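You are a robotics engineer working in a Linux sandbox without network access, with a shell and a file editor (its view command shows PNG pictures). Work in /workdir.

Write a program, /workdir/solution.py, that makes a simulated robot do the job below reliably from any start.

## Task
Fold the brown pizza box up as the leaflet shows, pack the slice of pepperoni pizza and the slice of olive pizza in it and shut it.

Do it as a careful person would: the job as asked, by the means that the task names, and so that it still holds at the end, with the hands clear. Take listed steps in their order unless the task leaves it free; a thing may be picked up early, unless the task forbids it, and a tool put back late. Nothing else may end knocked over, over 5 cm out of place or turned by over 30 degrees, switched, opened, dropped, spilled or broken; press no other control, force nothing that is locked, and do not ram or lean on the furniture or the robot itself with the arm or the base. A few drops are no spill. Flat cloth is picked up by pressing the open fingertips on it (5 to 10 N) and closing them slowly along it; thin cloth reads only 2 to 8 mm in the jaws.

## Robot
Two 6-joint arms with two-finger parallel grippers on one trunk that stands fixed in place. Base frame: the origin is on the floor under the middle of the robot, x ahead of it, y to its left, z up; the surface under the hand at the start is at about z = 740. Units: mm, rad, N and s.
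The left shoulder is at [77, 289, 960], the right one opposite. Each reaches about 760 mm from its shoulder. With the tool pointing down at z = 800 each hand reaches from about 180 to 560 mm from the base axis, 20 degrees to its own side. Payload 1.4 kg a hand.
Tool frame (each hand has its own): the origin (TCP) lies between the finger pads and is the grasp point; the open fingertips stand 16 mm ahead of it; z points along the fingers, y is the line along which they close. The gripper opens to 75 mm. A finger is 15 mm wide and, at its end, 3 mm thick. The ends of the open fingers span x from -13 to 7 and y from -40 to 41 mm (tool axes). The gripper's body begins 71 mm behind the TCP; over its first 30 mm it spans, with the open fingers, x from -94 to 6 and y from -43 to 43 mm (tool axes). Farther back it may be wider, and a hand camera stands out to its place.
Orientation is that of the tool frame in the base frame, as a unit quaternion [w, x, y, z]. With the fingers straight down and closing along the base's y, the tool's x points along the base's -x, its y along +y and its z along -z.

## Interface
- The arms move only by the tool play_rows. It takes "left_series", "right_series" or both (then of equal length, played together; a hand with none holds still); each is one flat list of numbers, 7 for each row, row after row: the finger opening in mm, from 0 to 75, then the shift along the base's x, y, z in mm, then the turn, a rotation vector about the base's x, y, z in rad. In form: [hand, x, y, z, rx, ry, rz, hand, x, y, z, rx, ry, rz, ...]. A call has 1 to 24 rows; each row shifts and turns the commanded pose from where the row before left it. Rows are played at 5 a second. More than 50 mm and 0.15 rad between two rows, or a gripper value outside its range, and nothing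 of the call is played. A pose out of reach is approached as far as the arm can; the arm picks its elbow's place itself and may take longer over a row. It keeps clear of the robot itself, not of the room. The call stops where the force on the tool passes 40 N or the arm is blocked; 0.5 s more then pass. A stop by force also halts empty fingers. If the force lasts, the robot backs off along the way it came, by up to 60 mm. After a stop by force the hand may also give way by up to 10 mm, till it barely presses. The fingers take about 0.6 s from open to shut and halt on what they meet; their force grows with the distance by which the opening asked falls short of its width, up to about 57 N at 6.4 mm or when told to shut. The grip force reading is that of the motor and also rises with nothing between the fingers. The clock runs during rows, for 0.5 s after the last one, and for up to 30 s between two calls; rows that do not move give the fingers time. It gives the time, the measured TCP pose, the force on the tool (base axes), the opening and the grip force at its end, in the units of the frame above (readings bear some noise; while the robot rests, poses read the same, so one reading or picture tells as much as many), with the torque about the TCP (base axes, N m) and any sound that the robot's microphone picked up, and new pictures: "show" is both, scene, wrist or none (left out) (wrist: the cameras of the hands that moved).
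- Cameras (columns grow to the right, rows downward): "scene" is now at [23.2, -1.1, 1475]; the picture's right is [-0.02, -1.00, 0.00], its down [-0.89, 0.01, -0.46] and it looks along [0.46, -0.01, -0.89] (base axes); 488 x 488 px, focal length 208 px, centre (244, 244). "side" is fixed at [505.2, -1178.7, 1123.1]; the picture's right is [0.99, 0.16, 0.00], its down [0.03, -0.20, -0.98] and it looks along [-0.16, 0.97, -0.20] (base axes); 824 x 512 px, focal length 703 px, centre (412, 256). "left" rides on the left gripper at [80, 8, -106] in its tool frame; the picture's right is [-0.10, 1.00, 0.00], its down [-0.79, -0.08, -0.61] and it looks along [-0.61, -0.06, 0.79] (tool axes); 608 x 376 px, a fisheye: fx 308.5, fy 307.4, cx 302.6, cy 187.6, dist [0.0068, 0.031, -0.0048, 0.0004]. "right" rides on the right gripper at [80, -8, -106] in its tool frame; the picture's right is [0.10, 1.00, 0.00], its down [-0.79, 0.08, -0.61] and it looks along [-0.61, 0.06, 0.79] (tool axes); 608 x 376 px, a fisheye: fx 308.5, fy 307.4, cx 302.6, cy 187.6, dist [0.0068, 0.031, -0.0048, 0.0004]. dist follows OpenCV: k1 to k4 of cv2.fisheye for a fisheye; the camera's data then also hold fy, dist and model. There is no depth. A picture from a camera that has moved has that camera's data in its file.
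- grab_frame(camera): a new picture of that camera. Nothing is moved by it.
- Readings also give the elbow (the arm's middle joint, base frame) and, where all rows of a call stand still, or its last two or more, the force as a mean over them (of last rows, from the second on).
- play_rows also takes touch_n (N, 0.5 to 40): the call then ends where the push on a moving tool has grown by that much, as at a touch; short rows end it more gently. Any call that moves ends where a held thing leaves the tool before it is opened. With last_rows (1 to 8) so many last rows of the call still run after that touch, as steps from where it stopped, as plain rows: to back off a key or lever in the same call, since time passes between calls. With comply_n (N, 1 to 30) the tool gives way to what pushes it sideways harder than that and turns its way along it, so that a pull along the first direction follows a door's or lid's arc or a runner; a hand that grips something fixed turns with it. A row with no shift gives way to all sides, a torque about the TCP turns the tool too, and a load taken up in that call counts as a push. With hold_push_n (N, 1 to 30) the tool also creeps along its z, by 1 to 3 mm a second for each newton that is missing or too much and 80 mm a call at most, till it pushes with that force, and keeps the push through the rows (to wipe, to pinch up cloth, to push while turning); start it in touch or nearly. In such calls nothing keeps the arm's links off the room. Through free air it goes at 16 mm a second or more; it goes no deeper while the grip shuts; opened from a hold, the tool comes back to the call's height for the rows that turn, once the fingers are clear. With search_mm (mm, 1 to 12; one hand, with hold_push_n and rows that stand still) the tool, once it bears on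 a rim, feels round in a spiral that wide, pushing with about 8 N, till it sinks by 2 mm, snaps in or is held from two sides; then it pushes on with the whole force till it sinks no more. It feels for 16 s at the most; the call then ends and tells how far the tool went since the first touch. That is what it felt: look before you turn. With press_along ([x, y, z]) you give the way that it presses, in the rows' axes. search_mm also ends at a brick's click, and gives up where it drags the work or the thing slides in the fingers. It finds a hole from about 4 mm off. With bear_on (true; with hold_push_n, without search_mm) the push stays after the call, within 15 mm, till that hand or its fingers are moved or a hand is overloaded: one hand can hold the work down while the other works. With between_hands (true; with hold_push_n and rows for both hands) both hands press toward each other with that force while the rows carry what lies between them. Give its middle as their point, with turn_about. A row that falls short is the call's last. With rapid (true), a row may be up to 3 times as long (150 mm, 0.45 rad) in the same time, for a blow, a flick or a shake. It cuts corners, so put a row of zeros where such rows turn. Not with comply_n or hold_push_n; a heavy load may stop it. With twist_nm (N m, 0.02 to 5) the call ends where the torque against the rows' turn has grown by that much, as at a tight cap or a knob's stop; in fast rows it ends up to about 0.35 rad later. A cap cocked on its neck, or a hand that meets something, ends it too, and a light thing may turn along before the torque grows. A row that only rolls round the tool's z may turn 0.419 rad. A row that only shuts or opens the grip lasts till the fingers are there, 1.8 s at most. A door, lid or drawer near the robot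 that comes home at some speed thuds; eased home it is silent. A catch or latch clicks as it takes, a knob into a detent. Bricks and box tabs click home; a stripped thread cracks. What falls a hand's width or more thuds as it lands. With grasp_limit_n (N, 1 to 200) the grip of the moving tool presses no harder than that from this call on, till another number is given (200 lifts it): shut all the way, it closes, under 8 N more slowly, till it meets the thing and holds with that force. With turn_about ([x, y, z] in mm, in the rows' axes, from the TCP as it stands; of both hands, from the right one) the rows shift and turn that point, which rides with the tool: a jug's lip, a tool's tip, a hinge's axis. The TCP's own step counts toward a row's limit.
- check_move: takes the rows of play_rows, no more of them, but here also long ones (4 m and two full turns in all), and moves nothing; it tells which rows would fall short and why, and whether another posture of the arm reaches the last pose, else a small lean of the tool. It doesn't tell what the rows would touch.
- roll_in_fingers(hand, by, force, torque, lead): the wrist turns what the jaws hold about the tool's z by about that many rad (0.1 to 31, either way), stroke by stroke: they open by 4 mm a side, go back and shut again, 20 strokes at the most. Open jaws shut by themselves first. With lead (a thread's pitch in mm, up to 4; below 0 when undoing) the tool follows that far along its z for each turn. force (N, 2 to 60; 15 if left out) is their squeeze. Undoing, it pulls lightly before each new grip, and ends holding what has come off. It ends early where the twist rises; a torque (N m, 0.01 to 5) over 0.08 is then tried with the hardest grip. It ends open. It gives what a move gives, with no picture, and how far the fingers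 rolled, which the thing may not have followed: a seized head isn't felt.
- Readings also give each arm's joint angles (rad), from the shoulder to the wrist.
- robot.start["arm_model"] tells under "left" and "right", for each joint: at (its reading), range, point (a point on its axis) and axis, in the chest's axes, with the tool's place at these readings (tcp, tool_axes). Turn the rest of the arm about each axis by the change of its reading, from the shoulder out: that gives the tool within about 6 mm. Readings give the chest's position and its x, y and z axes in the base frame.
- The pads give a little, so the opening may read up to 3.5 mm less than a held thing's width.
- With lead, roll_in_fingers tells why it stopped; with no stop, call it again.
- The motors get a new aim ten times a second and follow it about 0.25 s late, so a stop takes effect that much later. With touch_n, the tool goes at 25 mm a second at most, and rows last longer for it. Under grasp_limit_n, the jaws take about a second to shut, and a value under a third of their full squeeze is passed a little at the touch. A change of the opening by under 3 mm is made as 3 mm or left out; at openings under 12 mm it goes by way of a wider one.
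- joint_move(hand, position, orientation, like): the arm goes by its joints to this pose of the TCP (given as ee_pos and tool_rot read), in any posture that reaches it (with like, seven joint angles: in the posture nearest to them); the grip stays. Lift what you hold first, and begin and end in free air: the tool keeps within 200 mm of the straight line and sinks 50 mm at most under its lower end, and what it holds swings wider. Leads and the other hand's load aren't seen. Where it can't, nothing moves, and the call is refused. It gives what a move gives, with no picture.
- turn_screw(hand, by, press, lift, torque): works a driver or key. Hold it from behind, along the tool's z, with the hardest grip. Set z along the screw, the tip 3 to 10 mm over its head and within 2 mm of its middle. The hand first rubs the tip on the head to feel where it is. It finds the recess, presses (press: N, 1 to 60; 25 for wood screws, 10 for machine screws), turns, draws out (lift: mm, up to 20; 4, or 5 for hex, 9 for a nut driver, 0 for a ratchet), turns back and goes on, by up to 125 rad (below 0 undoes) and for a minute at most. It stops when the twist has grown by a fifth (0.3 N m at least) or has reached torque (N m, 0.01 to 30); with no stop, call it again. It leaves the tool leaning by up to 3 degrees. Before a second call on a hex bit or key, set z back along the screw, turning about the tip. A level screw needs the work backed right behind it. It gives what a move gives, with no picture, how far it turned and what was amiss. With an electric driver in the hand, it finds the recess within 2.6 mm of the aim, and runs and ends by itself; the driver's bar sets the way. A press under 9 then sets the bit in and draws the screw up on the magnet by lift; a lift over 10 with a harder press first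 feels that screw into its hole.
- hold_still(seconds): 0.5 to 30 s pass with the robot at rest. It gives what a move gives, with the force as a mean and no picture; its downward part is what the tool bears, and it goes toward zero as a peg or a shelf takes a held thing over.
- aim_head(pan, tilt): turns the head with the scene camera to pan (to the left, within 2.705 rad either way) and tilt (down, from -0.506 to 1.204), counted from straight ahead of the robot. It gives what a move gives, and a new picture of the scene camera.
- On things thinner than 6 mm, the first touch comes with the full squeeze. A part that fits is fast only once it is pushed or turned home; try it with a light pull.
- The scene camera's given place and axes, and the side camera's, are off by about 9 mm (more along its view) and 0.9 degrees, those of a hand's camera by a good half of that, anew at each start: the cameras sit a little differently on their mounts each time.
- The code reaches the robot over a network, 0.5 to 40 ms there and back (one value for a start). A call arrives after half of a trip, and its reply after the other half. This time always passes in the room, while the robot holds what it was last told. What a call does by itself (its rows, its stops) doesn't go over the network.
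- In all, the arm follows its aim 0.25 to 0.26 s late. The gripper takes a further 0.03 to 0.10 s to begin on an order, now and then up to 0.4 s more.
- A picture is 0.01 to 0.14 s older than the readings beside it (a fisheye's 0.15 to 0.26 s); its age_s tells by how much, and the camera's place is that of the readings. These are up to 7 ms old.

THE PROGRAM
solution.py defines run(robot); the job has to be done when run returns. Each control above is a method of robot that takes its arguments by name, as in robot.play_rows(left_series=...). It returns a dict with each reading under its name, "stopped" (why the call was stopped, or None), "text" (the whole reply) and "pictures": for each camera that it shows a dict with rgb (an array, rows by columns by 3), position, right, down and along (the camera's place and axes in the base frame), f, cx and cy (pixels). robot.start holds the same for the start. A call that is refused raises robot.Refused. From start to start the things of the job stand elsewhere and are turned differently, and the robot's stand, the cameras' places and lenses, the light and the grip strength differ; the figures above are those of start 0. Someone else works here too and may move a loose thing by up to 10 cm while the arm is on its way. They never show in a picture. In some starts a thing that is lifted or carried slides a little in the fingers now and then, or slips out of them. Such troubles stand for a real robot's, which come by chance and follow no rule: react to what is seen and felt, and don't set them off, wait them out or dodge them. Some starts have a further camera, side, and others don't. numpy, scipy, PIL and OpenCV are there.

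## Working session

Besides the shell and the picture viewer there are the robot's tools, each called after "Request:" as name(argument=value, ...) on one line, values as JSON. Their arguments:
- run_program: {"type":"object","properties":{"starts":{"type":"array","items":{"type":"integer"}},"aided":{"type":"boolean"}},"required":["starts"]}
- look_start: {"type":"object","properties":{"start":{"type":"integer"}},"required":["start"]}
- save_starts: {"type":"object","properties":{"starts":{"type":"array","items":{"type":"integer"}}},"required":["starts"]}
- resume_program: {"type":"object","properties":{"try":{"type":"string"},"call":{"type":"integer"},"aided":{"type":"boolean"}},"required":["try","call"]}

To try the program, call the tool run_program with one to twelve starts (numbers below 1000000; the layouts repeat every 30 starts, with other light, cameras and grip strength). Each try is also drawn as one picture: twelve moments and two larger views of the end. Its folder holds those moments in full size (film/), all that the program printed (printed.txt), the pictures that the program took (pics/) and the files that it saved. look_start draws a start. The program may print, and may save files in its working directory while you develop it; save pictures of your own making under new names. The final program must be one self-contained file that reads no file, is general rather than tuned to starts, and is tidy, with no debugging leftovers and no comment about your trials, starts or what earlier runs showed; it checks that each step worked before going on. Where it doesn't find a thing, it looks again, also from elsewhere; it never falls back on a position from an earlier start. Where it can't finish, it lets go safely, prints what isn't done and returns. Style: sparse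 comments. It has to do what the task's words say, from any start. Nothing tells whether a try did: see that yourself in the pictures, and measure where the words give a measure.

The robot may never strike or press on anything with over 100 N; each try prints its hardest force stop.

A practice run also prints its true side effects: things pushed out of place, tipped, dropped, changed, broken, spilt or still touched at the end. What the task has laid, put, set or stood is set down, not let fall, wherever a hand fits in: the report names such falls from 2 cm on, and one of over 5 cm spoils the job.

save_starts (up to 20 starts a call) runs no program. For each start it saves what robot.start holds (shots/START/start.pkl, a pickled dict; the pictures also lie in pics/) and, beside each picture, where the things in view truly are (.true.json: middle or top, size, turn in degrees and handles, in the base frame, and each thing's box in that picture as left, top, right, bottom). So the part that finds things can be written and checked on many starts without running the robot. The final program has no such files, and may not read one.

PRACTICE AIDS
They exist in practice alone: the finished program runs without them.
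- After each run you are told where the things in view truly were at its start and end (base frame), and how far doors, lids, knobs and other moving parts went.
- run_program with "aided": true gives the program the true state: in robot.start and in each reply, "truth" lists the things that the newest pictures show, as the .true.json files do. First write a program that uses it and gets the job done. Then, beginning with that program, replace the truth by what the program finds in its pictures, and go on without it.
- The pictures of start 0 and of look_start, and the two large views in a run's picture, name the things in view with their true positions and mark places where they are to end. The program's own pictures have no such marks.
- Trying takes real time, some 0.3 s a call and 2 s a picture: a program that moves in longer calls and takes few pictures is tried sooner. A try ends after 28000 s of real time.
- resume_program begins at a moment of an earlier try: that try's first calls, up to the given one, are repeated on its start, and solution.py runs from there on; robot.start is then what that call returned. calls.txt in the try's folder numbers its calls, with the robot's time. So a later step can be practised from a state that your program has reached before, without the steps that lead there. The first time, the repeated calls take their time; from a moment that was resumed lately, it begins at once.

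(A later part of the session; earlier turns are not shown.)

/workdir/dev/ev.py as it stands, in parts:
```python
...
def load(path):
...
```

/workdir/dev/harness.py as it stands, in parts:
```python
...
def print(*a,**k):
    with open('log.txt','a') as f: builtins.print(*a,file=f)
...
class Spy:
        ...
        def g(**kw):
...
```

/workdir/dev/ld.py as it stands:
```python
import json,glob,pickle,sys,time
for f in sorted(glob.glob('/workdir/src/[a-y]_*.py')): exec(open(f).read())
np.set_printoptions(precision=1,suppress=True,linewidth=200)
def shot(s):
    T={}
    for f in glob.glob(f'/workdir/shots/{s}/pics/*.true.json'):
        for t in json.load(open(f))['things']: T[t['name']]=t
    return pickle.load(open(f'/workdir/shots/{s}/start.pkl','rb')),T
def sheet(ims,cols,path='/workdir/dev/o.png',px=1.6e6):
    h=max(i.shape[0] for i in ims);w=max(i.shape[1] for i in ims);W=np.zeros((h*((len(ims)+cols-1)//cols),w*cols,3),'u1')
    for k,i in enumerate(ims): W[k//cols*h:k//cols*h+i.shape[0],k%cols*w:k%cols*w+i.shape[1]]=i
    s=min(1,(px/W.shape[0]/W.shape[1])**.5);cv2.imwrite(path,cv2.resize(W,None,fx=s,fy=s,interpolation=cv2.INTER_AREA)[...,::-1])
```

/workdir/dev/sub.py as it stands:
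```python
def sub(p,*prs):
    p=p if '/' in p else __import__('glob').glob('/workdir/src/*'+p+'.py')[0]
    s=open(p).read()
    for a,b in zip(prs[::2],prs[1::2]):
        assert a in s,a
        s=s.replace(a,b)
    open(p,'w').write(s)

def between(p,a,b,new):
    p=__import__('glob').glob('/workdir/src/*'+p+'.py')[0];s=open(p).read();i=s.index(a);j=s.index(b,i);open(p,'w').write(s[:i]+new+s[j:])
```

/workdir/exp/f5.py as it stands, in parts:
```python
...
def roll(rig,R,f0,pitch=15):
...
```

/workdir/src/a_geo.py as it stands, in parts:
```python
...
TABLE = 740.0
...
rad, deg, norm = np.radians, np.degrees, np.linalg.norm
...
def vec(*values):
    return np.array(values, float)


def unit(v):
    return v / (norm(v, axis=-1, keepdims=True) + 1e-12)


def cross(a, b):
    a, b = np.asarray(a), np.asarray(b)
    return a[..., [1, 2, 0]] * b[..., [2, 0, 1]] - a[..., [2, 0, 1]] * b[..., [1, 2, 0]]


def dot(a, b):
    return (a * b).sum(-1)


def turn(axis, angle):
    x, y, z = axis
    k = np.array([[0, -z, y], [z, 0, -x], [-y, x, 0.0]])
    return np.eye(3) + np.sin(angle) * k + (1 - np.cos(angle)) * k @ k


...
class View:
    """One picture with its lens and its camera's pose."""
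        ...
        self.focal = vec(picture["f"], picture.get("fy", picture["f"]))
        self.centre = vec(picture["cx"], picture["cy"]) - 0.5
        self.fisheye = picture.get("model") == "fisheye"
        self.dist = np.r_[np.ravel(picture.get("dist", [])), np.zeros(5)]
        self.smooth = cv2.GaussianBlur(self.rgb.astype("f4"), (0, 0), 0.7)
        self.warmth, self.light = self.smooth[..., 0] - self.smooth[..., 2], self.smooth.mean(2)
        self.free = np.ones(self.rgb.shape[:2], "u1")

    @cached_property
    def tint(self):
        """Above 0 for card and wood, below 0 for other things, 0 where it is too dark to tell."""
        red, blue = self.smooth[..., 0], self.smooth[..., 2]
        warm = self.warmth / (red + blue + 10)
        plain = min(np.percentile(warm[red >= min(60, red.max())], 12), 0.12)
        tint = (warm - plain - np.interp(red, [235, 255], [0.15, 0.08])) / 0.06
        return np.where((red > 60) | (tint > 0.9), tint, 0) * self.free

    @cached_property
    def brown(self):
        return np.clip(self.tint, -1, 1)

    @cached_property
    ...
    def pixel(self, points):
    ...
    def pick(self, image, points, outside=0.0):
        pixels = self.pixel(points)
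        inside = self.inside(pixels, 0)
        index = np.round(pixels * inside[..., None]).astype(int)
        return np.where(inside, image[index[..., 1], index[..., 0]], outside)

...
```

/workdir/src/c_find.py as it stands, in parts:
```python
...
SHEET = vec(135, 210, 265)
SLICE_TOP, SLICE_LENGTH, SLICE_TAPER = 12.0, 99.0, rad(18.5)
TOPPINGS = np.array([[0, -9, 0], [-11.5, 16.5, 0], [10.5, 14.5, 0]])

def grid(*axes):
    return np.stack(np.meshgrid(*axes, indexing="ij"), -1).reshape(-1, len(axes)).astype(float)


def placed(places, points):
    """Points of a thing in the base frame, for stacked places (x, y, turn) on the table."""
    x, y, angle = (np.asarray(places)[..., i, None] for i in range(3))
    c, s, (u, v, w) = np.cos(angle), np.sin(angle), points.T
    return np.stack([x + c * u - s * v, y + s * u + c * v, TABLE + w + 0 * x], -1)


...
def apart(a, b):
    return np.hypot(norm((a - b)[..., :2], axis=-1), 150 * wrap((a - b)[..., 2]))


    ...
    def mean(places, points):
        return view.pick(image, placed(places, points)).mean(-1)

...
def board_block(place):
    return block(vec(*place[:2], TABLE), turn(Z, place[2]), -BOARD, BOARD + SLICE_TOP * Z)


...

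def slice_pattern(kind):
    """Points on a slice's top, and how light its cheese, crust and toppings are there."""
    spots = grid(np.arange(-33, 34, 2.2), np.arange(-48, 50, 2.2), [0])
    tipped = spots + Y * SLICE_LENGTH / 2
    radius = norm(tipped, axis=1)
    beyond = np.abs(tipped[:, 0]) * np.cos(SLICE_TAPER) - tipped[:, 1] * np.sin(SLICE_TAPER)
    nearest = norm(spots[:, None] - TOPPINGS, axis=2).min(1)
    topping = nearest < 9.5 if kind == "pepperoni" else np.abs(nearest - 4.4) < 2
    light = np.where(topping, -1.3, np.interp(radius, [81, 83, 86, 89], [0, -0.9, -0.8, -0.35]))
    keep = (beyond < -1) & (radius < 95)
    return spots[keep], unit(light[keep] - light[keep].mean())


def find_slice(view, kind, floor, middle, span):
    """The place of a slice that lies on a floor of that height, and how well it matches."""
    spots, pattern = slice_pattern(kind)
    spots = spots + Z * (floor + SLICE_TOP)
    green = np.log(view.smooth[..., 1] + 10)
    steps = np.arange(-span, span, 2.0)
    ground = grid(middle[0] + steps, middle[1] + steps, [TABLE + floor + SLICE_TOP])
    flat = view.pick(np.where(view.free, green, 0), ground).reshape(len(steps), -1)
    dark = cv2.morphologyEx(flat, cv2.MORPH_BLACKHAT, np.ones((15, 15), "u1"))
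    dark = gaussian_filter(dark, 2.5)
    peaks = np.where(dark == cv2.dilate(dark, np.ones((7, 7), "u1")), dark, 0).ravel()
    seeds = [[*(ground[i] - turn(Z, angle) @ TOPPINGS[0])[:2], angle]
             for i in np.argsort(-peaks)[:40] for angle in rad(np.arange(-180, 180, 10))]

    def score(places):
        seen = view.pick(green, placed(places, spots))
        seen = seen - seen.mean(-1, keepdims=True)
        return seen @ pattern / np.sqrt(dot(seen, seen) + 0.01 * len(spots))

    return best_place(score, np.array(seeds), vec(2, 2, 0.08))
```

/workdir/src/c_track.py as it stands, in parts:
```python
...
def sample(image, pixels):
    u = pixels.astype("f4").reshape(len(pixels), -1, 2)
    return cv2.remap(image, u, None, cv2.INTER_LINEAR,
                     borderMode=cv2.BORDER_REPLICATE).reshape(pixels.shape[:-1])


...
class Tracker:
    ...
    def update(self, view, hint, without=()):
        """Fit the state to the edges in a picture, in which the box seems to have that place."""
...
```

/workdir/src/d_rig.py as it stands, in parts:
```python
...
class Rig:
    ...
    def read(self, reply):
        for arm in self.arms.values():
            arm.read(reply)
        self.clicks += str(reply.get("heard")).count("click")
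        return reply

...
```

```bash
cd /workdir && mkdir -p old/v3 && cp src/* old/v3/ && python3 - <<'E'
exec(open('dev/sub.py').read())
sub('find',
"SLICE_TOP, SLICE_LENGTH, SLICE_TAPER = 12.0, 99.0, rad(18.5)","SLICE_TOP, CRUST_TOP, SLICE_LENGTH, SLICE_TAPER = 13.8, 18.0, 99.0, rad(18.5)",
"[-11.5, 16.5, 0], [10.5, 14.5, 0]])","[-11.6, 17, 0], [10.7, 14.5, 0]])\nTOPPING_RADII = {\"pepperoni\": (0, 9.5), \"olive\": (2.4, 6.3)}",
"BOARD + SLICE_TOP * Z)","BOARD + CRUST_TOP * Z)",
"def slice_pattern(kind):","def slice_pattern(kind, extent=95):",
"""nearest < 9.5 if kind == "pepperoni" else np.abs(nearest - 4.4) < 2""","nearest == np.clip(nearest, *TOPPING_RADII[kind])",
"(radius < 95)","(radius < extent)")
s=open('src/c_find.py').read();s=s[:s.index('def find_slice')]+'''def slice_score(view, kind, floor, extent=95):
    spots, pattern = slice_pattern(kind, extent)

    def score(places):
        seen = view.pick(view.green, placed(places, spots + Z * (floor + SLICE_TOP)))
        seen = seen - seen.mean(-1, keepdims=True)
        return seen @ pattern / np.sqrt(dot(seen, seen) + 0.01 * len(spots))

    return score


def find_slice(view, kind, floor, middle, span):
    """The place of a slice that lies on a floor of that height, and how well it matches."""
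    steps = np.arange(-span, span, 2.0)
    ground = grid(middle[0] + steps, middle[1] + steps, [TABLE + floor + SLICE_TOP])
    flat = view.pick(np.where(view.free, view.green, 0), ground).reshape(len(steps), -1)
    dark = cv2.morphologyEx(flat, cv2.MORPH_BLACKHAT, np.ones((15, 15), "u1"))
    dark = gaussian_filter(dark, 2.5)
    peaks = np.where(dark == cv2.dilate(dark, np.ones((7, 7), "u1")), dark, 0).ravel()
    seeds = [[*(ground[i] - turn(Z, angle) @ TOPPINGS[0])[:2], angle]
             for i in np.argsort(-peaks)[:40] for angle in rad(np.arange(-180, 180, 10))]
    return best_place(slice_score(view, kind, floor), np.array(seeds), vec(2, 2, 0.08))


def topping_centres(view, kind, place, floor):
    ring = np.array([turn(Z, angle)[0] for angle in rad(np.arange(0, 360, 7.5))])
    centres, steps = placed(place, TOPPINGS + Z * (floor + SLICE_TOP)), np.linspace(-2.5, 2.5, 21)
    for limit in (4, 2, 1.2, 0.8, 0.8):
        spokes = centres[:, None, None] + ring[:, None] * (TOPPING_RADII[kind][1] + steps)[:, None]
        rise = np.maximum(np.gradient(sample(view.green, view.pixel(spokes)), axis=-1), 1e-4) ** 3
        rim = rise @ steps / rise.sum(-1)
        centres = centres + np.clip(rim - np.roll(rim, 24, 1), -limit, limit) @ ring / 48
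    return centres


def gauge_slice(view, kind, place, floor):
    """A slice's place and, from how far apart its toppings look, its height; None if it is gone."""
    seeds = place + grid(*[np.arange(-21, 22, 3)] * 2, rad([-10, 0, 10]))
    place, mark = best_place(slice_score(view, kind, floor, 76), seeds, vec(1.5, 1.5, 0.05))
    centres = topping_centres(view, kind, place, floor)
    middle, model = centres.mean(0), TOPPINGS @ turn(Z, place[2]).T
    across = unit(cross(Z, middle - view.p))
    true, seen = (model - model.mean(0)) @ across, (centres - middle) @ across
    x, y, z = view.p + (middle - view.p) * (true @ true) / (true @ seen) - model.mean(0)
    return (vec(x, y, place[2]), z - SLICE_TOP - TABLE) if mark > 0.6 else None
'''
open('src/c_find.py','w').write(s)
sub('geo',"""    @cached_property
    def brown""","""    @cached_property
    def green(self):
        return np.log(self.smooth[..., 1] + 10)

    @cached_property
    def brown""")
E
cat > dev/sl1.py <<'E'
exec(open('/workdir/dev/ev.py').read())
O=pickle.load(open('/tmp/sl.pkl','rb'))
for o in O: v=View.__new__(View);vars(v).update(o['view']);o['view']=v
bp=best_place;marks=[]
def best_place(*a):
    r=bp(*a);marks.append(r[1]);return r
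rng=np.random.default_rng(0);T=[];F=[];G=[]
for o in O:
    if o['far']>260: continue
    v=o['view'];t=time.time();g=gauge_slice(v,o['kind'],o['t'],o['floor']);T.append(marks[-1])
    if g is None or marks[-1]<.75 or o['obl']>62: print(o['id'],o['kind'][0],f"ob{o['obl']:.0f} m{marks[-1]:.2f}",g and ((g[0]-o['t'])*vec(1,1,57),round(g[1]-o['floor'],1)),f'{time.time()-t:.2f}s')
    if g: G.append([*((g[0]-o['t'])*vec(1,1,57)),g[1]-o['floor']])
    for k in range(4):
        a=rng.uniform(0,7);g=gauge_slice(v,o['kind'],o['t']+vec(np.cos(a)*45,np.sin(a)*45,0),o['floor'])
        if g is None or apart(g[0],o['t'])>15: F.append(marks[-1])
np.set_printoptions(precision=2);print(np.sort(T),np.sort(F)[-12:],np.mean(G,0),np.std(G,0))
E
OMP_NUM_THREADS=1 python3 dev/sl1.py
```

```text
066:2:666 p ob32 m0.52 None 0.19s
067:16:664 p ob68 m0.57 None 0.19s
067:16:676 o ob41 m0.35 None 0.17s
067:16:691 p ob70 m0.54 None 0.15s
067:16:703 p ob69 m0.57 None 0.19s
067:16:715 p ob69 m0.58 None 0.20s
067:16:727 p ob70 m0.56 None 0.18s
067:16:739 p ob69 m0.57 None 0.21s
067:16:751 p ob69 m0.57 None 0.17s
067:16:763 p ob70 m0.57 None 0.20s
067:16:775 p ob69 m0.57 None 0.21s
067:16:787 p ob69 m0.58 None 0.20s
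067:16:799 p ob69 m0.56 None 0.20s
[0.35 0.52 0.54 0.56 0.56 0.57 0.57 0.57 0.57 0.57 0.57 0.58 0.58 0.77 0.78 0.81 0.84 0.85 0.85 0.86 0.87 0.87 0.87 0.88 0.89 0.89 0.89 0.89 0.89 0.89 0.89 0.89 0.9  0.9  0.9  0.9  0.9  0.92 0.92
 0.92 0.92 0.92 0.92 0.93 0.93 0.93 0.93 0.94 0.94 0.96] [0.7  0.7  0.7  0.71 0.71 0.71 0.72 0.72 0.72 0.72 0.73 0.73] [-0.25 -0.37 -0.9   1.65] [2.85 3.25 0.63 1.98]
```

```bash
cd /workdir && wc -l src/*.py dev/*.py && cat src/g_job.py
```

```text
   272 src/a_geo.py
   155 src/b_arm.py
   186 src/c_find.py
   391 src/c_track.py
   189 src/d_rig.py
   395 src/e_moves.py
   139 src/f_plan.py
   692 src/g_job.py
    12 src/z_run.py
    12 dev/an1.py
    34 dev/an2.py
    14 dev/an3.py
     8 dev/an4.py
    28 dev/an5.py
    29 dev/an6.py
     5 dev/cams.py
     8 dev/cr.py
    34 dev/dry.py
    48 dev/ev.py
    24 dev/geo.py
   122 dev/harness.py
    37 dev/kin.py
    17 dev/lay.py
    12 dev/ld.py
    18 dev/mont.py
    13 dev/ortho.py
    19 dev/ortho2.py
    18 dev/roll.py
    18 dev/sl0.py
    16 dev/sl1.py
    10 dev/sub.py
    13 dev/sv.py
    13 dev/t1.py
    38 dev/t2.py
     7 dev/t3.py
    19 dev/t4.py
    21 dev/t5.py
     6 dev/t6.py
    23 dev/t7.py
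    19 dev/tr.py
    12 dev/trb.py
    85 dev/vis0.py
  3231 total
KINDS = "pepperoni", "olive"
SLICE_RIM = np.vstack([np.linspace((0, -49.5, 0), (side * 31.4, 44.4, 0), 12) for side in (1, -1)]
                      + [grid(range(-20, 21, 10), [49], [0])])
SIDES, FRONT_EARS, BACK_EARS, WINGS = (
    [(name, 1), (name, -1)] for name in ("side", "front ear", "back ear", "wing"))
ROLLED = dict.fromkeys(("front", "top", "inner", *SIDES, *FRONT_EARS), (90, 0))
UNROLLED = {"front": (46, 9), "top": (45, 12), "inner": (52, 12),
            **dict.fromkeys(SIDES, (76, 3)), **dict.fromkeys(FRONT_EARS, (86, 7))}
SHUT = {"back": (88, 1), "lid": (94, 3), "flap": (85, 0), **dict.fromkeys(WINGS, (93, 0))}
OPEN = {"back": (42, 9), "lid": (42, 9), "flap": (58, 9)}


def room_in_box(places):
    """How far slices at these places in the box keep from where the wings and the flap go."""
    return (vec(79, 80) - np.abs(placed(places, SLICE_RIM)[..., :2] - vec(0, 2))).min((-1, -2))


def free_berths(taken):
    """The best place in the box for each turn of a slice, beside one that is or will be there."""
    berths = []
    for angle in rad(np.arange(0, 360, 30)):
        places = grid(*[np.arange(-48, 49, 6)] * 2, [angle])
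        others = placed(places * vec(-1, -1, 1) + np.pi * Z if taken is None else taken[None], SLICE_RIM)
        between = norm(placed(places, SLICE_RIM)[:, :, None] - others[:, None], axis=-1).min((1, 2))
        room = np.minimum(room_in_box(places), between - 7)
        berths.append((places[room.argmax()], room.max()))
    return [(place, room) for place, room in berths if room > 1]


class Job(Rig):
    """The steps of the job; each looks first, acts, and tells whether it has worked."""

    def __init__(self, robot):
        super().__init__(robot)
        self.planner = Planner(self)
        self.walls, self.slices, self.board, self.leaflet = [], {}, None, None

    def track(self, view, hinges=(), held=False):
        return self.box.locate(view, hinges, held) > 0.3

    def box_picture(self, arm):
        """A hand's picture, in which other things of the card's colour are marked, too."""
        view = self.picture(arm.side)
        view.paint(view.free, placed(self.board, grid((-82, 0, 82), range(-132, 133, 66), (0, 22))), 0)
        if arm.load:
            (p, r), grip = arm.pose(), arm.load[0]
            rim = np.vstack([SLICE_RIM * vec(1.3, 1.2, 1) + height * Z for height in (-8, 24)])
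            view.paint(view.free, p + (rim - grip.p) @ grip.r @ r.T, 0)
        return view

    def glance(self, arm, *hinges, held=False):
        arm.wait(2)
        self.play()
        return self.track(self.box_picture(arm), hinges, held)

    def look(self, arm, *hinges):
        before = self.box.place
        if not self.glance(arm, *hinges):
            raise Failed("the box can't be made out")
        if apart(before, self.box.place) > 40:
            raise Failed("the box has moved")

    def viewpoint(self, arm, spot, place=None, unlike=(), distances=(110, 160)):
        """Bring a hand's camera over a spot, in a posture near the present one or unlike some."""
        ways = Viewer.ways(spot, distances)
        marks, q = self.planner.rate(arm, ways, self.box.place if place is None else place)
        marks += np.minimum(self.room(arm, q[:, 0]), 0) * 3
        if len(unlike):
            marks += 12 * np.min([norm((q[:, 0] - old) * vec(1, 1, 1, 1, 2, 0.6), axis=1)
                                  for old in unlike], 0)
        else:
            marks -= 3 * norm(q[:, 0] - arm.q, axis=1)
        if marks.max() < -60:
            raise OutOfReach(f"the {arm.side} camera can't get near")
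        self.visit(arm, ways[marks.argmax()].pose, place)
        arm.wait(2)
        self.play()

    def inspect(self, arm, spot, *hinges):
        tried = []
        for _ in range(3):
            self.viewpoint(arm, spot, unlike=tried)
            if self.track(self.box_picture(arm), hinges):
                return
            tried.append(arm.q)
        raise Failed("the box can't be made out")

    def turned_out(self, arm, hoped, feared):
        """Look whether the box has the folds hoped for."""
        tried = []
        self.box.loosen(3)
        for _ in range(4):
            self.viewpoint(arm, vec(0, -40, 35), unlike=tried)
            state = self.box.recognise(self.box_picture(arm), (hoped, feared))
            if state:
                return state is hoped
            tried.append(arm.q)
        raise Failed("the box can't be made out")

    def hand_for(self, place):
        return min(self.arms.values(), key=lambda arm: norm(arm.chain.foot[:2] - place[:2]))

    def overview(self):
        """A scene picture with the arms out of the way, and the box's place in it."""
        for arm in self.arms.values():
            self.park(arm)
        for pan, tilt in ((0.4, 1.1), (-0.4, 1.1), (0, 0.9), (0, 1.1)):
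            scene = self.picture("scene")
            place, mark = find_box(scene, self.box.folds)
            if mark > 0.33:
                return scene, vec(*place[:2], wrap(place[2]))
            with suppress(self.robot.Refused, AttributeError):
                self.robot.aim_head(pan=pan, tilt=tilt)
        raise Failed("the box isn't in sight")

    def find_again(self):
        self.box.loosen(8)
        arm = self.hand_for(self.box.place)
        try:
            self.park(self.other(arm))
            self.inspect(arm, 20 * Z)
        except Failed:
            self.box.x[:3] = self.overview()[1]
            self.box.loosen(15)
            self.inspect(self.hand_for(self.box.place), 20 * Z)

    def survey(self):
        """Find the things, and learn each arm's errors from how its camera sees the flat blank."""
        self.box = Tracker(self.arms)
        scene, first = self.overview()
        self.box.x[:3] = first
        self.box.update(scene, first)
        self.note_surroundings([scene])
        views = []
        for arm in sorted(self.arms.values(), key=lambda arm: -arm.sign * first[1]):
            tried = []
            spots = sorted(grid([0], (-110, -30, 50, 130, 210), [0]),
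                           key=lambda spot: norm(placed(first, spot[None]) - arm.chain.foot))
            for spot in (spots[0], spots[3], spots[1], spots[2], spots[0], spots[1]):
                with suppress(OutOfReach):
                    self.viewpoint(arm, spot, unlike=tried, distances=(90, 140) if tried else (190,))
                    view = self.box_picture(arm)
                    self.box.see_fingertips(view)
                    views += [view] * self.box.calibrate(view, 48 if tried else 98)
                    tried.append(arm.q)
            self.park(arm)
        scene, last = self.overview()
        self.note_surroundings([scene, *views])
        return len(views) > 6 and apart(last, self.box.place) < 12

    def note_surroundings(self, views):
        self.board, self.leaflet = None, None
        self.check_surroundings(views)
        self.edge = find_table_edge(views[0], self.box.place)

    def check_surroundings(self, views):
        self.board = find_board(views[0], self.box.frames(), self.board)[0]
        self.leaflet = find_leaflet(views, self.leaflet)[0]
        self.things = {"board": board_block(self.board), "leaflet": leaflet_block(self.leaflet)}

    def prepare(self, *roles, enough=-7, **options):
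        """Choose the hands and ways for a step, and first slide the box to where they reach."""
        self.check_surroundings([self.picture("scene")])
        for _ in range(4):
            _, arms, ways, carry = self.planner.choose(roles, self.walls, enough, **options)
            if not arms:
                break
            if not carry:
                self.park(self.other(arms[-1]))
                return *arms, *ways
            self.carry(*carry)
            enough -= 8
        raise Failed("the hands find no room")

    def carry(self, arm, way, path):
        self.park(self.other(arm))
        if self.walls:
            rest = self.pinch(arm, way, way.wall, 14)
            hold = way.pose(16)
        else:
            self.visit(arm, way.pose(72))
            self.look(arm)
            self.move(arm, way.pose(12), step=12)
            self.move(arm, way.pose(2, -8 * Z), rows=7)
            ahead = unit(vec(*(path[-1] - path[0])[:2], 0)) @ turn(Z, path[0, 2])
            hold = way.pose(2, 2.5 * ahead - 8 * Z)
        for place in path[1:]:
            self.move(arm, hold, place, step=10)
        self.settle(arm, 3)
        self.box.x[:3] = path[-1]
        self.box.loosen(5 if self.walls else 20)
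        arm.withdraw(62, max(arm.opening, 45))
        if self.walls:
            self.box.expect(way.wall, rest, 5)
        if not self.glance(arm):
            self.find_again()

    def pinch(self, arm, way, wall, height, held=False):
        self.visit(arm, way.pose(72, 45, wall=wall, aside=6))
        if held:
            self.glance(arm, held=True)
        else:
            self.look(arm)
        aside = 0 if wall == "front" else 24 * np.cos(rad(self.box.angle(wall)))
        self.move(arm, way.pose(66, 45, wall=wall, aside=aside))
        self.settle(arm, 2.5)
        self.move(arm, way.pose(height, 45, wall=wall, aside=aside / 2), step=10)
        self.settle(arm)
        self.move(arm, way.pose(height, wall=wall), rows=5)
        self.clench(arm, 8)
        arm.wait(2)
        self.play(grasp_limit_n=30)
        rest = self.box.angle(wall)
        self.box.loosen(4)
        self.box.expect(wall, 88, 3)
        return rest

    def crease(self, hinge, length, top, enough):
        arm, way = self.prepare(Creaser.ways(hinge))
        self.visit(arm, way.pose(0, 75, 22, 75))
        for _ in range(9):
            views = way.views()
            self.move(arm, views[self.planner.rate(arm, views, self.box.place)[0].argmax()].pose, step=15)
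            self.look(arm, hinge)
            if self.box.angle(hinge) > enough:
                return True
            if self.planner.rate(arm, [way], self.box.place)[0][0] < -30 - way.cost:
                break
            reached = self.stroke(arm, way, length, self.box.angle(hinge), top)
            self.box.expect(hinge, 0.58 * (reached - 16), 12)
            self.box.loosen(4)
        return False

    def stroke(self, arm, way, length, angle, top):
        """Roll the panel up by its gripped edge or, once it is steep, sweep it over."""
        def put(*where, rows=1, step=30, **forces):
            self.move(arm, way.pose(*where, **forces), rows=rows, step=step)

        out, up = length * upward(angle)[1:]
        back, start, lean = min(70 - out, 44 if top < 160 else 48), 5.5 if angle < 4 else 1, 0
        put(start, 75, back, 62)
        put(start, 75, back, 16, step=10)
        self.settle(arm)
        put(start, 75, back, 7, step=6)
        put(start, 75, back, 5 if angle < 4 else 3, press=18, share=0, rows=3)
        width, reached = back + out, angle
        if angle < 30:
            for i, opening in enumerate(np.arange(72, width - 17, -3)):
                put(start * max(0.4, 1 - i / 11), max(opening, width - 2), back - min(i + 1, 2),
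                    opening=opening, press=18, share=0, rows=1 + (opening < width + 4))
            self.play(grasp_limit_n=9)
            width, back = arm.width, np.clip(arm.width + 1 - out, back - 10, back + 5)
        elif angle < 45:
            put(0, width, back, press=23, rows=3)
            self.play(grasp_limit_n=9)
        if angle < 45:
            put(0, width, back, opening=width - 9, press=23, pull=2)
            arm.wait(3)
            while lean < 31 and reached < 100:
                reached += 3
                _, x, z = back * Y + length * upward(reached)
                width = np.sqrt(max(x * x + z * z - up * up, 100))
                lean = deg(np.arctan2(z, x) - np.arctan2(up, width))
                put(-lean, width - 1, back, opening=width - 8, press=23, roll=min(270, lean * 15), pull=3)
            self.play(grasp_limit_n=16 if angle < 20 else 11)
        if reached - lean > 36 and back > 33:
            top = top if back > 43 else min(top, 132)
            for reached in (*np.arange(reached + 8, top, 8), top):
                reach = min(0.62 * length, 0.545 * back / np.sin(rad(max(reached, 92) - 33)))
                _, x, z = back * Y + reach * upward(reached) - 2 * upward(reached + 90) - CARD / 2 * Z
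                over = reached > 115
                lean = min(33, lean + 8, deg(np.arctan2(z, x)) if over else 33)
                width = max((np.hypot(x, z) - 2) * over, (back * Y + length * upward(reached)) @ upward(lean))
                put(-lean, min(width, 75), back, press=np.interp(reached, [130, 170], [23, 18]),
                    roll=np.interp(reached, [100, 160], [250, -60]), pull=3)
            arm.wait(2)
            self.play(grasp_limit_n=14)
            put(-lean, arm.width, back, press=11, rows=2)
            put(-25, back + 5, back, press=13, roll=100, rows=6)
            put(-12, 72, back, press=12, rows=3)
        arm.line(opening=75, rows=3)
        arm.withdraw(22)
        put(0, 75, back, 66, step=15)
        return reached

    def hold_down(self, arm, way):
        self.visit(arm, way.pose(60))
        self.clench(arm)
        self.move(arm, way.pose(16), step=15)
        self.move(arm, way.pose(5), step=5)
        self.move(arm, way.pose(1, 4), rows=4)
        self.move(arm, way.pose(0, 20))
        self.play()
        self.box.loosen(1.5)

    def fold_ear(self, hinge, enough):
        side, root = PANELS[hinge][:2]
        spots = [(0, -40), (0, 40), *grid((-60, 0, 60), (170, 240, -175)[:2 + (self.box.angle("front") < 10)])]
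        arm, holder, way, hold = self.prepare(
            Sweeper.ways(hinge, self.box.folds), Presser.ways(spots, root), enough=-16)
        self.hold_down(holder, hold)
        self.visit(arm, way.hover(-12).off(15 * Z, 75))
        self.look(arm, side, hinge)
        way.frame, start = panel_frames(None, self.box.folds)[side], self.box.angle(hinge) - 12
        self.move(arm, way.hover(start))
        self.clench(arm)
        self.move(arm, way.pose(start).off(6 * hinge[1] * X), step=10)
        self.settle(arm, 2.5)
        for angle in np.linspace(start, EAR_FOLD, 18):
< truncated lines 354-393 >
...ngle in zip(("front", "top", "inner", *FRONT_EARS), (89, 9, 6, 90, 90)):
            self.box.expect(hinge, angle, 3)
        self.box.x[:2] -= 0.6 * holder.lag()[:2]
        self.box.loosen(4)
        if self.glance(arm, "front", held=True) and self.box.angle("front") < 70:
            raise Failed("the front wall stayed down")
        self.move(arm, way.rolling(10, 7, 33, -32, 3.5, 48), rows=8)
        holder.line(push=spin @ vec(0, -3, -20), rows=8)
        for top in (15, 25, 35, 45):
            self.move(arm, way.rolling(top, 13, 32, -38, 5, 48), rows=3)
        self.play(grasp_limit_n=25)
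        self.move(arm, way.bent(), rows=4)
        holder.line(push=-10 * Z, rows=4)
        self.play()
        holder.withdraw(65, 35)
        self.play()
        for hinge, angle in zip(("top", "inner", *SIDES, *FRONT_EARS), (60, 13, 80, 86, 107, 95)):
            self.box.expect(hinge, angle, 4)
        self.box.loosen(2)
        self.pinch(holder, hold, SIDES[0], 8, held=True)
        holder.line(holder.pose()[0] - 2 * Z, push=spin @ vec(0, -3, -20), rows=4)
        for hinge, angle in zip(("top", SIDES[0], FRONT_EARS[0]), (73, 90, 90)):
            self.box.expect(hinge, angle, 3)
        self.glance(arm, held=True)
        self.move(arm, way.bent(1), rows=8)
        arm.wait(2)
        self.play()
        self.move(arm, way.rolled(70), rows=8)
        for angle in range(80, 161, 10):
            self.move(arm, way.rolled(angle), rows=3)
            arm.wait(1)
        self.play(grasp_limit_n=25)
        for _ in range(4):
            self.move(arm, way.squeezing(3, arm.width + 3), rows=3)
            for share in np.linspace(0.2, 1, 5):
                self.move(arm, way.squeezing(3 - 7 * share, arm.width * (1 - share)), rows=2)
                arm.wait(2)
            self.play(grasp_limit_n=40)
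            if arm.width < 10.5:
                break
        self.move(arm, way.squeezing(-1, 0), rows=2)
        for limit in (20, 8, 5, 3, 1):
            arm.line(opening=0, push=-5 * Z, rows=2)
            arm.wait(4)
            self.play(grasp_limit_n=limit)
        arm.withdraw(62, 35)
        self.play(grasp_limit_n=20)
        self.park(arm)
        holder.withdraw(65, 35)
        self.play()
        return self.turned_out(holder, ROLLED, UNROLLED)

    def latch(self):
        arm, way = self.prepare(Latcher.ways())
        self.visit(arm, way.ridge(35).off(0, 75))
        self.look(arm)
        self.clench(arm)
        self.move(arm, way.ridge(15))
        self.settle(arm, 1)
        self.move(arm, way.ridge(1), step=5)
        self.move(arm, way.ridge(0, 22), rows=12)
        arm.wait(2)
        self.play()
        arm.withdraw(40)
        self.play()
        self.box.loosen(2)
        return self.clicks > 1

    def raise_back(self):
        holds = [way for way in Presser.ways(grid((-40, 0, 40), (-20, 15)), 15 * Y) if way.clears_walls()]
        arm, holder, way, hold = self.prepare(Hoister.ways(WINGS), holds, enough=-10, moving="back")
        self.inspect(holder, 20 * Z)
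        self.hold_down(holder, hold)
        wing, start = self.pinch(arm, way, way.wall, 14), self.box.angle("back")
        for angle in np.linspace(start, way.top, 16):
            self.move(arm, way.raised(angle, 3.5))
        arm.wait(3)
        self.play()
        for angle in np.linspace(way.top, 20, 10):
            self.move(arm, way.raised(angle))
        arm.withdraw(50, 30)
        self.play()
        holder.withdraw(0)
        holder.shift(72 * Z, step=20)
        self.box.expect(way.wall, wing, 3)
        self.box.expect("back", 20, 8)
        self.box.loosen(3)
        self.park(arm)
        self.inspect(holder, vec(0, 60, 40), "back")
        if self.box.angle("back") > 11:
            return True
        self.check_ears()
        return False

    def floor_at(self, place):
        if (np.abs(within(self.box.place, place)[:2]) < 88).all():
            return CARD
        return BOARD[2] * (np.abs(within(self.board, place)) < BOARD + 12)[:2].all()

    def spot_slices(self, arm, kinds, near, span):
        arm.wait(2)
        self.play()
        view = self.picture(arm.side)
        for kind in kinds:
            place, _ = find_slice(view, kind, self.floor_at(near), near, span)
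            place, mark = find_slice(view, kind, self.floor_at(place), place, 50)
            if mark > 0.66:
                self.slices[kind] = place

    def find_slices(self):
        """Look for the missing slices on the board, in the box, and on the table round them."""
        ends = [self.board + turn(Z, self.board[2]) @ (far * Y) for far in (70, -70)]
        between = [self.board + (self.box.place - self.board) * share for share in (0.35, 0.65)]
        tried = []
        for again, spot in enumerate([self.board, self.box.place, *ends, *between] * 2):
            missing, arm = set(KINDS) - set(self.slices), self.hand_for(spot)
            if not missing:
                return
            self.park(self.other(arm))
            with suppress(OutOfReach):
                self.viewpoint(arm, 20 * Z, spot, tried * (again > 5), (140, 190))
                self.spot_slices(arm, missing, spot, 200)
                tried.append(arm.q)
        raise Failed("a slice isn't in sight")

    def pack(self):
        self.find_slices()
        inside = {kind: within(self.box.place, place) for kind, place in self.slices.items()}
        packed = [kind for kind in KINDS if room_in_box(inside[kind]) > -1]
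        if len(packed) == len(KINDS):
            return True
        berths, kinds = free_berths(inside[packed[0]] if packed else None), set(KINDS) - set(packed)
        if not berths:
            berths, kinds = free_berths(None), packed
        grips = Server.ways()
        marks = {(arm, kind): self.planner.rate(arm, grips, self.slices[kind])[0]
                 for arm in self.arms.values() for kind in sorted(kinds)}
        arm, kind = max(marks, key=lambda key: marks[key].max())
        best = marks[arm, kind].max()
        if best < -9 and self.rake(min(kinds, key=lambda kind: self.slices[kind][0])):
            return False
        ways = [Server(*grip.grip, berth, -mark - room / 2) for berth, room in berths
                for grip, mark in zip(grips, marks[arm, kind]) if mark > best - 7]
        if not ways:
            raise Failed("a slice is out of reach")
        self.serve(*self.prepare(ways, enough=-10, teams=[(arm,)]), kind)
        return False

    def serve(self, arm, way, kind):
        seen = self.slices.pop(kind)
        self.visit(arm, way.hover(self.floor_at(seen)), seen)
        self.spot_slices(arm, [kind], seen, 130)
        if kind not in self.slices or apart(seen, self.slices[kind]) > 35:
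            return
        place, middle = self.slices.pop(kind), np.zeros(3)
        floor = self.floor_at(place)
        self.move(arm, way.pose(middle, floor + 28, 70), place, step=12)
        self.settle(arm, 2)
        self.move(arm, way.pose(middle, floor, 64), place, step=6)
        self.settle(arm, 1)
        self.clench(arm, SOFT)
        if arm.width < 15:
            raise Failed("the fingers missed the slice")
        arm.load = way, place
        self.move(arm, way.pose(middle, 85, 0), place, step=12)
        self.play()
        self.visit(arm, way.pose(way.berth, 85, 0))
        self.look(arm)
        if arm.width < 15:
            raise Failed("the slice has slipped out")
        self.lay(arm, way, self.box.place + turn(Z, self.box.place[2]) @ way.berth)
        self.box.loosen(2)
        self.glance(arm)
        self.spot_slices(arm, KINDS, self.box.place, 110)

    def lay(self, arm, way, place):
        floor, middle = self.floor_at(place), np.zeros(3)
        self.move(arm, way.pose(middle, 62, 0), place, step=12)
        self.settle(arm, 2)
        self.move(arm, way.pose(middle, floor + 9, 0), place, step=10)
        self.move(arm, way.pose(middle, floor, 0), place, step=4)
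        self.settle(arm, 1)
        arm.load = None
        arm.grip(arm.width + 12)
        self.play()
        self.move(arm, way.pose(middle, 85, arm.opening), place, step=12)

    def rake(self, kind):
        place = self.slices[kind]
        arm = self.hand_for(place)
        middle = placed(place, vec(0, 12, 0)[None])[0]
        away = middle - arm.chain.foot
        frame = vec(*middle[:2], np.arctan2(away[1], away[0]))
        spin = turn(Z, frame[2])
        rim = (placed(place, slice_pattern(kind)[0]) - middle) @ spin
        beyond = rim[np.abs(rim[:, 1]) < 20, 0].max() + 28
        pull = (vec(*self.board[:2], TABLE) - middle) @ spin - 30 * X
        ways = [Raker(beyond, pull, pitch) for pitch in range(15, 56, 5)]
        marks = self.planner.rate(arm, ways, frame)[0]
        if pull[0] > -12 or marks.max() < -60:
            return False
        way = ways[marks.argmax()]
        del self.slices[kind]
        self.park(self.other(arm))
        self.visit(arm, way.pose(0, 70), frame)
        self.spot_slices(arm, [kind], place, 130)
        frame[:2] += self.slices.pop(kind, place)[:2] - place[:2]
        self.move(arm, way.pose(0, 17), frame, step=8)
        self.settle(arm, 1)
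        self.move(arm, way.pose(1, 17), frame, step=6)
        arm.shift(spin @ vec(8, 0, 8))
        arm.shift(50 * Z)
        self.play()
        return True

    def shut(self):
        arm, tucker, way, tuck = self.prepare(Lowerer.ways(), Tucker.ways(), enough=-10, moving="back")
        self.inspect(tucker, vec(0, 0, 40), "back")
        self.visit(tucker, tuck.holding().off(45 * upward(50, -1)))
        self.move(tucker, tuck.holding().off(10 * upward(50, -1)), step=10)
        self.settle(tucker, 1)
        self.move(tucker, tuck.holding().off(0), step=4)
        self.move(tucker, tuck.holding(), rows=4)
        self.play(grasp_limit_n=30)
        start = max(2, self.box.angle("back") - 11)
        self.visit(arm, way.raising(start).off(60 * upward(55)))
        for angle in np.linspace(start, 90, 18):
            self.move(arm, way.raising(angle), step=18)
        for angle in range(12, 61, 4):
            self.move(arm, way.lowering(angle))
        self.play()
        tucker.withdraw(0)
        self.move(tucker, tuck.holding().off(vec(0, -60, 4)), step=15)
        self.play()
        self.box.expect("back", 90.5, 0.5)
        self.box.expect("lid", 57, 4)
        self.box.loosen(3)
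        self.visit(tucker, tuck.tucking(57, 55, 0).off(vec(0, -15, 40), 75))
        self.glance(tucker, "lid", "flap", held=True)
        lid, flap = self.box.angle("lid"), self.box.angle("flap")
        self.move(tucker, tuck.tucking(lid, flap, 0).off(25 * Z), rows=3)
        self.move(tucker, tuck.tucking(lid, flap - 14, 0), step=8)
        self.settle(tucker)
        for step in ((lid, flap + 6, 0.5), (lid + 3, flap + 16, 1.3)):
            self.move(tucker, tuck.tucking(*step), rows=3)
        self.play(grasp_limit_n=20)
        self.move(arm, way.lowering(60).off(vec(0, 25, 30)))
        self.move(arm, way.backing().off(vec(0, 15, 50)))
        self.move(arm, way.backing().off(8 * Y), step=12)
        self.settle(arm)
        self.move(arm, way.backing(), step=4)
        self.play()
        for lid, flap, force in ((64, 80, 2.5), (68, 92, 3.6), (72, 104, 4.5), (76, 104, 4.5), (79, 101, 4)):
            self.move(tucker, tuck.tucking(lid, flap, force), rows=3)
            self.move(arm, way.backing(force * np.sin(rad(lid + flap - 90))), rows=3)
            self.insist(arm, tucker)
        self.move(tucker, tuck.tucking(79, 101, 0).off(vec(0, -10, 3)), rows=3)
        self.move(arm, way.backing(), rows=3)
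        self.move(tucker, tuck.pressing(55).off(-20 * Y, 34))
        self.move(tucker, tuck.pressing(50), rows=3)
        self.move(tucker, tuck.pressing(28), step=8)
        self.move(tucker, tuck.pressing(0, 3), step=5)
        self.insist(tucker)
        tucker.withdraw(50)
        self.move(arm, way.backing().off(20 * Y))
        arm.shift(50 * Z)
        self.play()
        self.park(arm)
        return self.turned_out(tucker, SHUT, OPEN) and self.box.angle("lid") > 85

    def let_go(self):
        """Put back what is held, and lift the fingers off the work."""
        for arm in self.arms.values():
            if arm.rows:
                arm.forget_plan()
        for arm in self.arms.values():
            if arm.load and arm.width > 15:
                way, place = arm.load
                self.visit(arm, way.pose(np.zeros(3), 85, 0), place)
                self.lay(arm, way, place)
            arm.load = None
            if self.room(arm, arm.q_plan) < -5:
                arm.retreat()
            self.play(grasp_limit_n=20)

    def achieve(self, what, tries, step, *details):
        self.planner.caution, lost = 0, False
        for _ in range(tries):
            try:
                if lost:
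                    self.let_go()
                    if step != self.survey:
                        self.find_again()
                lost = False
                if step(*details):
                    return
            except Failed as trouble:
                self.report(what, trouble)
                self.planner.caution, lost = min(self.planner.caution + 5, 12), True
        raise Failed(what)

    def report(self, what, trouble):
        print(f"Trouble with '{what}': {trouble}")

    def finish(self):
        for _ in range(3):
            with suppress(Failed):
                self.let_go()
                for arm in self.arms.values():
                    self.park(arm)
                return

    def make_room(self):
        self.prepare(Roller.ways(), SideHolder.ways(), enough=-11)
        return True

    def raise_side(self):
        sides = [hinge for hinge in SIDES if hinge not in self.walls]
        hinge = max(sides, key=lambda side: self.planner.choose([Creaser.ways(side)])[0])
        if self.crease(hinge, 48.2, 142, 72):
            self.walls.append(hinge)
        return len(self.walls) == 2

    def check_ears(self):
        arm = self.hand_for(placed(self.box.place, 80 * Y[None])[0])
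        self.park(self.other(arm))
        self.inspect(arm, vec(0, 80, 25), *BACK_EARS)
        return all(self.box.angle(ear) > 80 or self.fold_ear(ear, 80) for ear in BACK_EARS)

    def steps(self):
        yield "find the things", 4, self.survey
        yield "raise the side walls", 10, self.raise_side
        yield "make room for the front wall", 4, self.make_room
        for ear in FRONT_EARS + BACK_EARS:
            yield f"fold the {ear[0]}s in", 6, self.fold_ear, ear, 76
        yield "roll the front wall over", 5, self.roll_front
        yield "press its tabs home", 4, self.latch
        yield "keep the back ears in", 5, self.check_ears
        for wing in WINGS:
            yield "raise the lid's wings", 6, self.crease, wing, 38, 180, 84
        yield "raise the lid's flap", 5, self.crease, "flap", 39, 115, 48
        yield "raise the back wall", 5, self.raise_back
        yield "pack the slices", 14, self.pack
        yield "shut the lid", 6, self.shut
```

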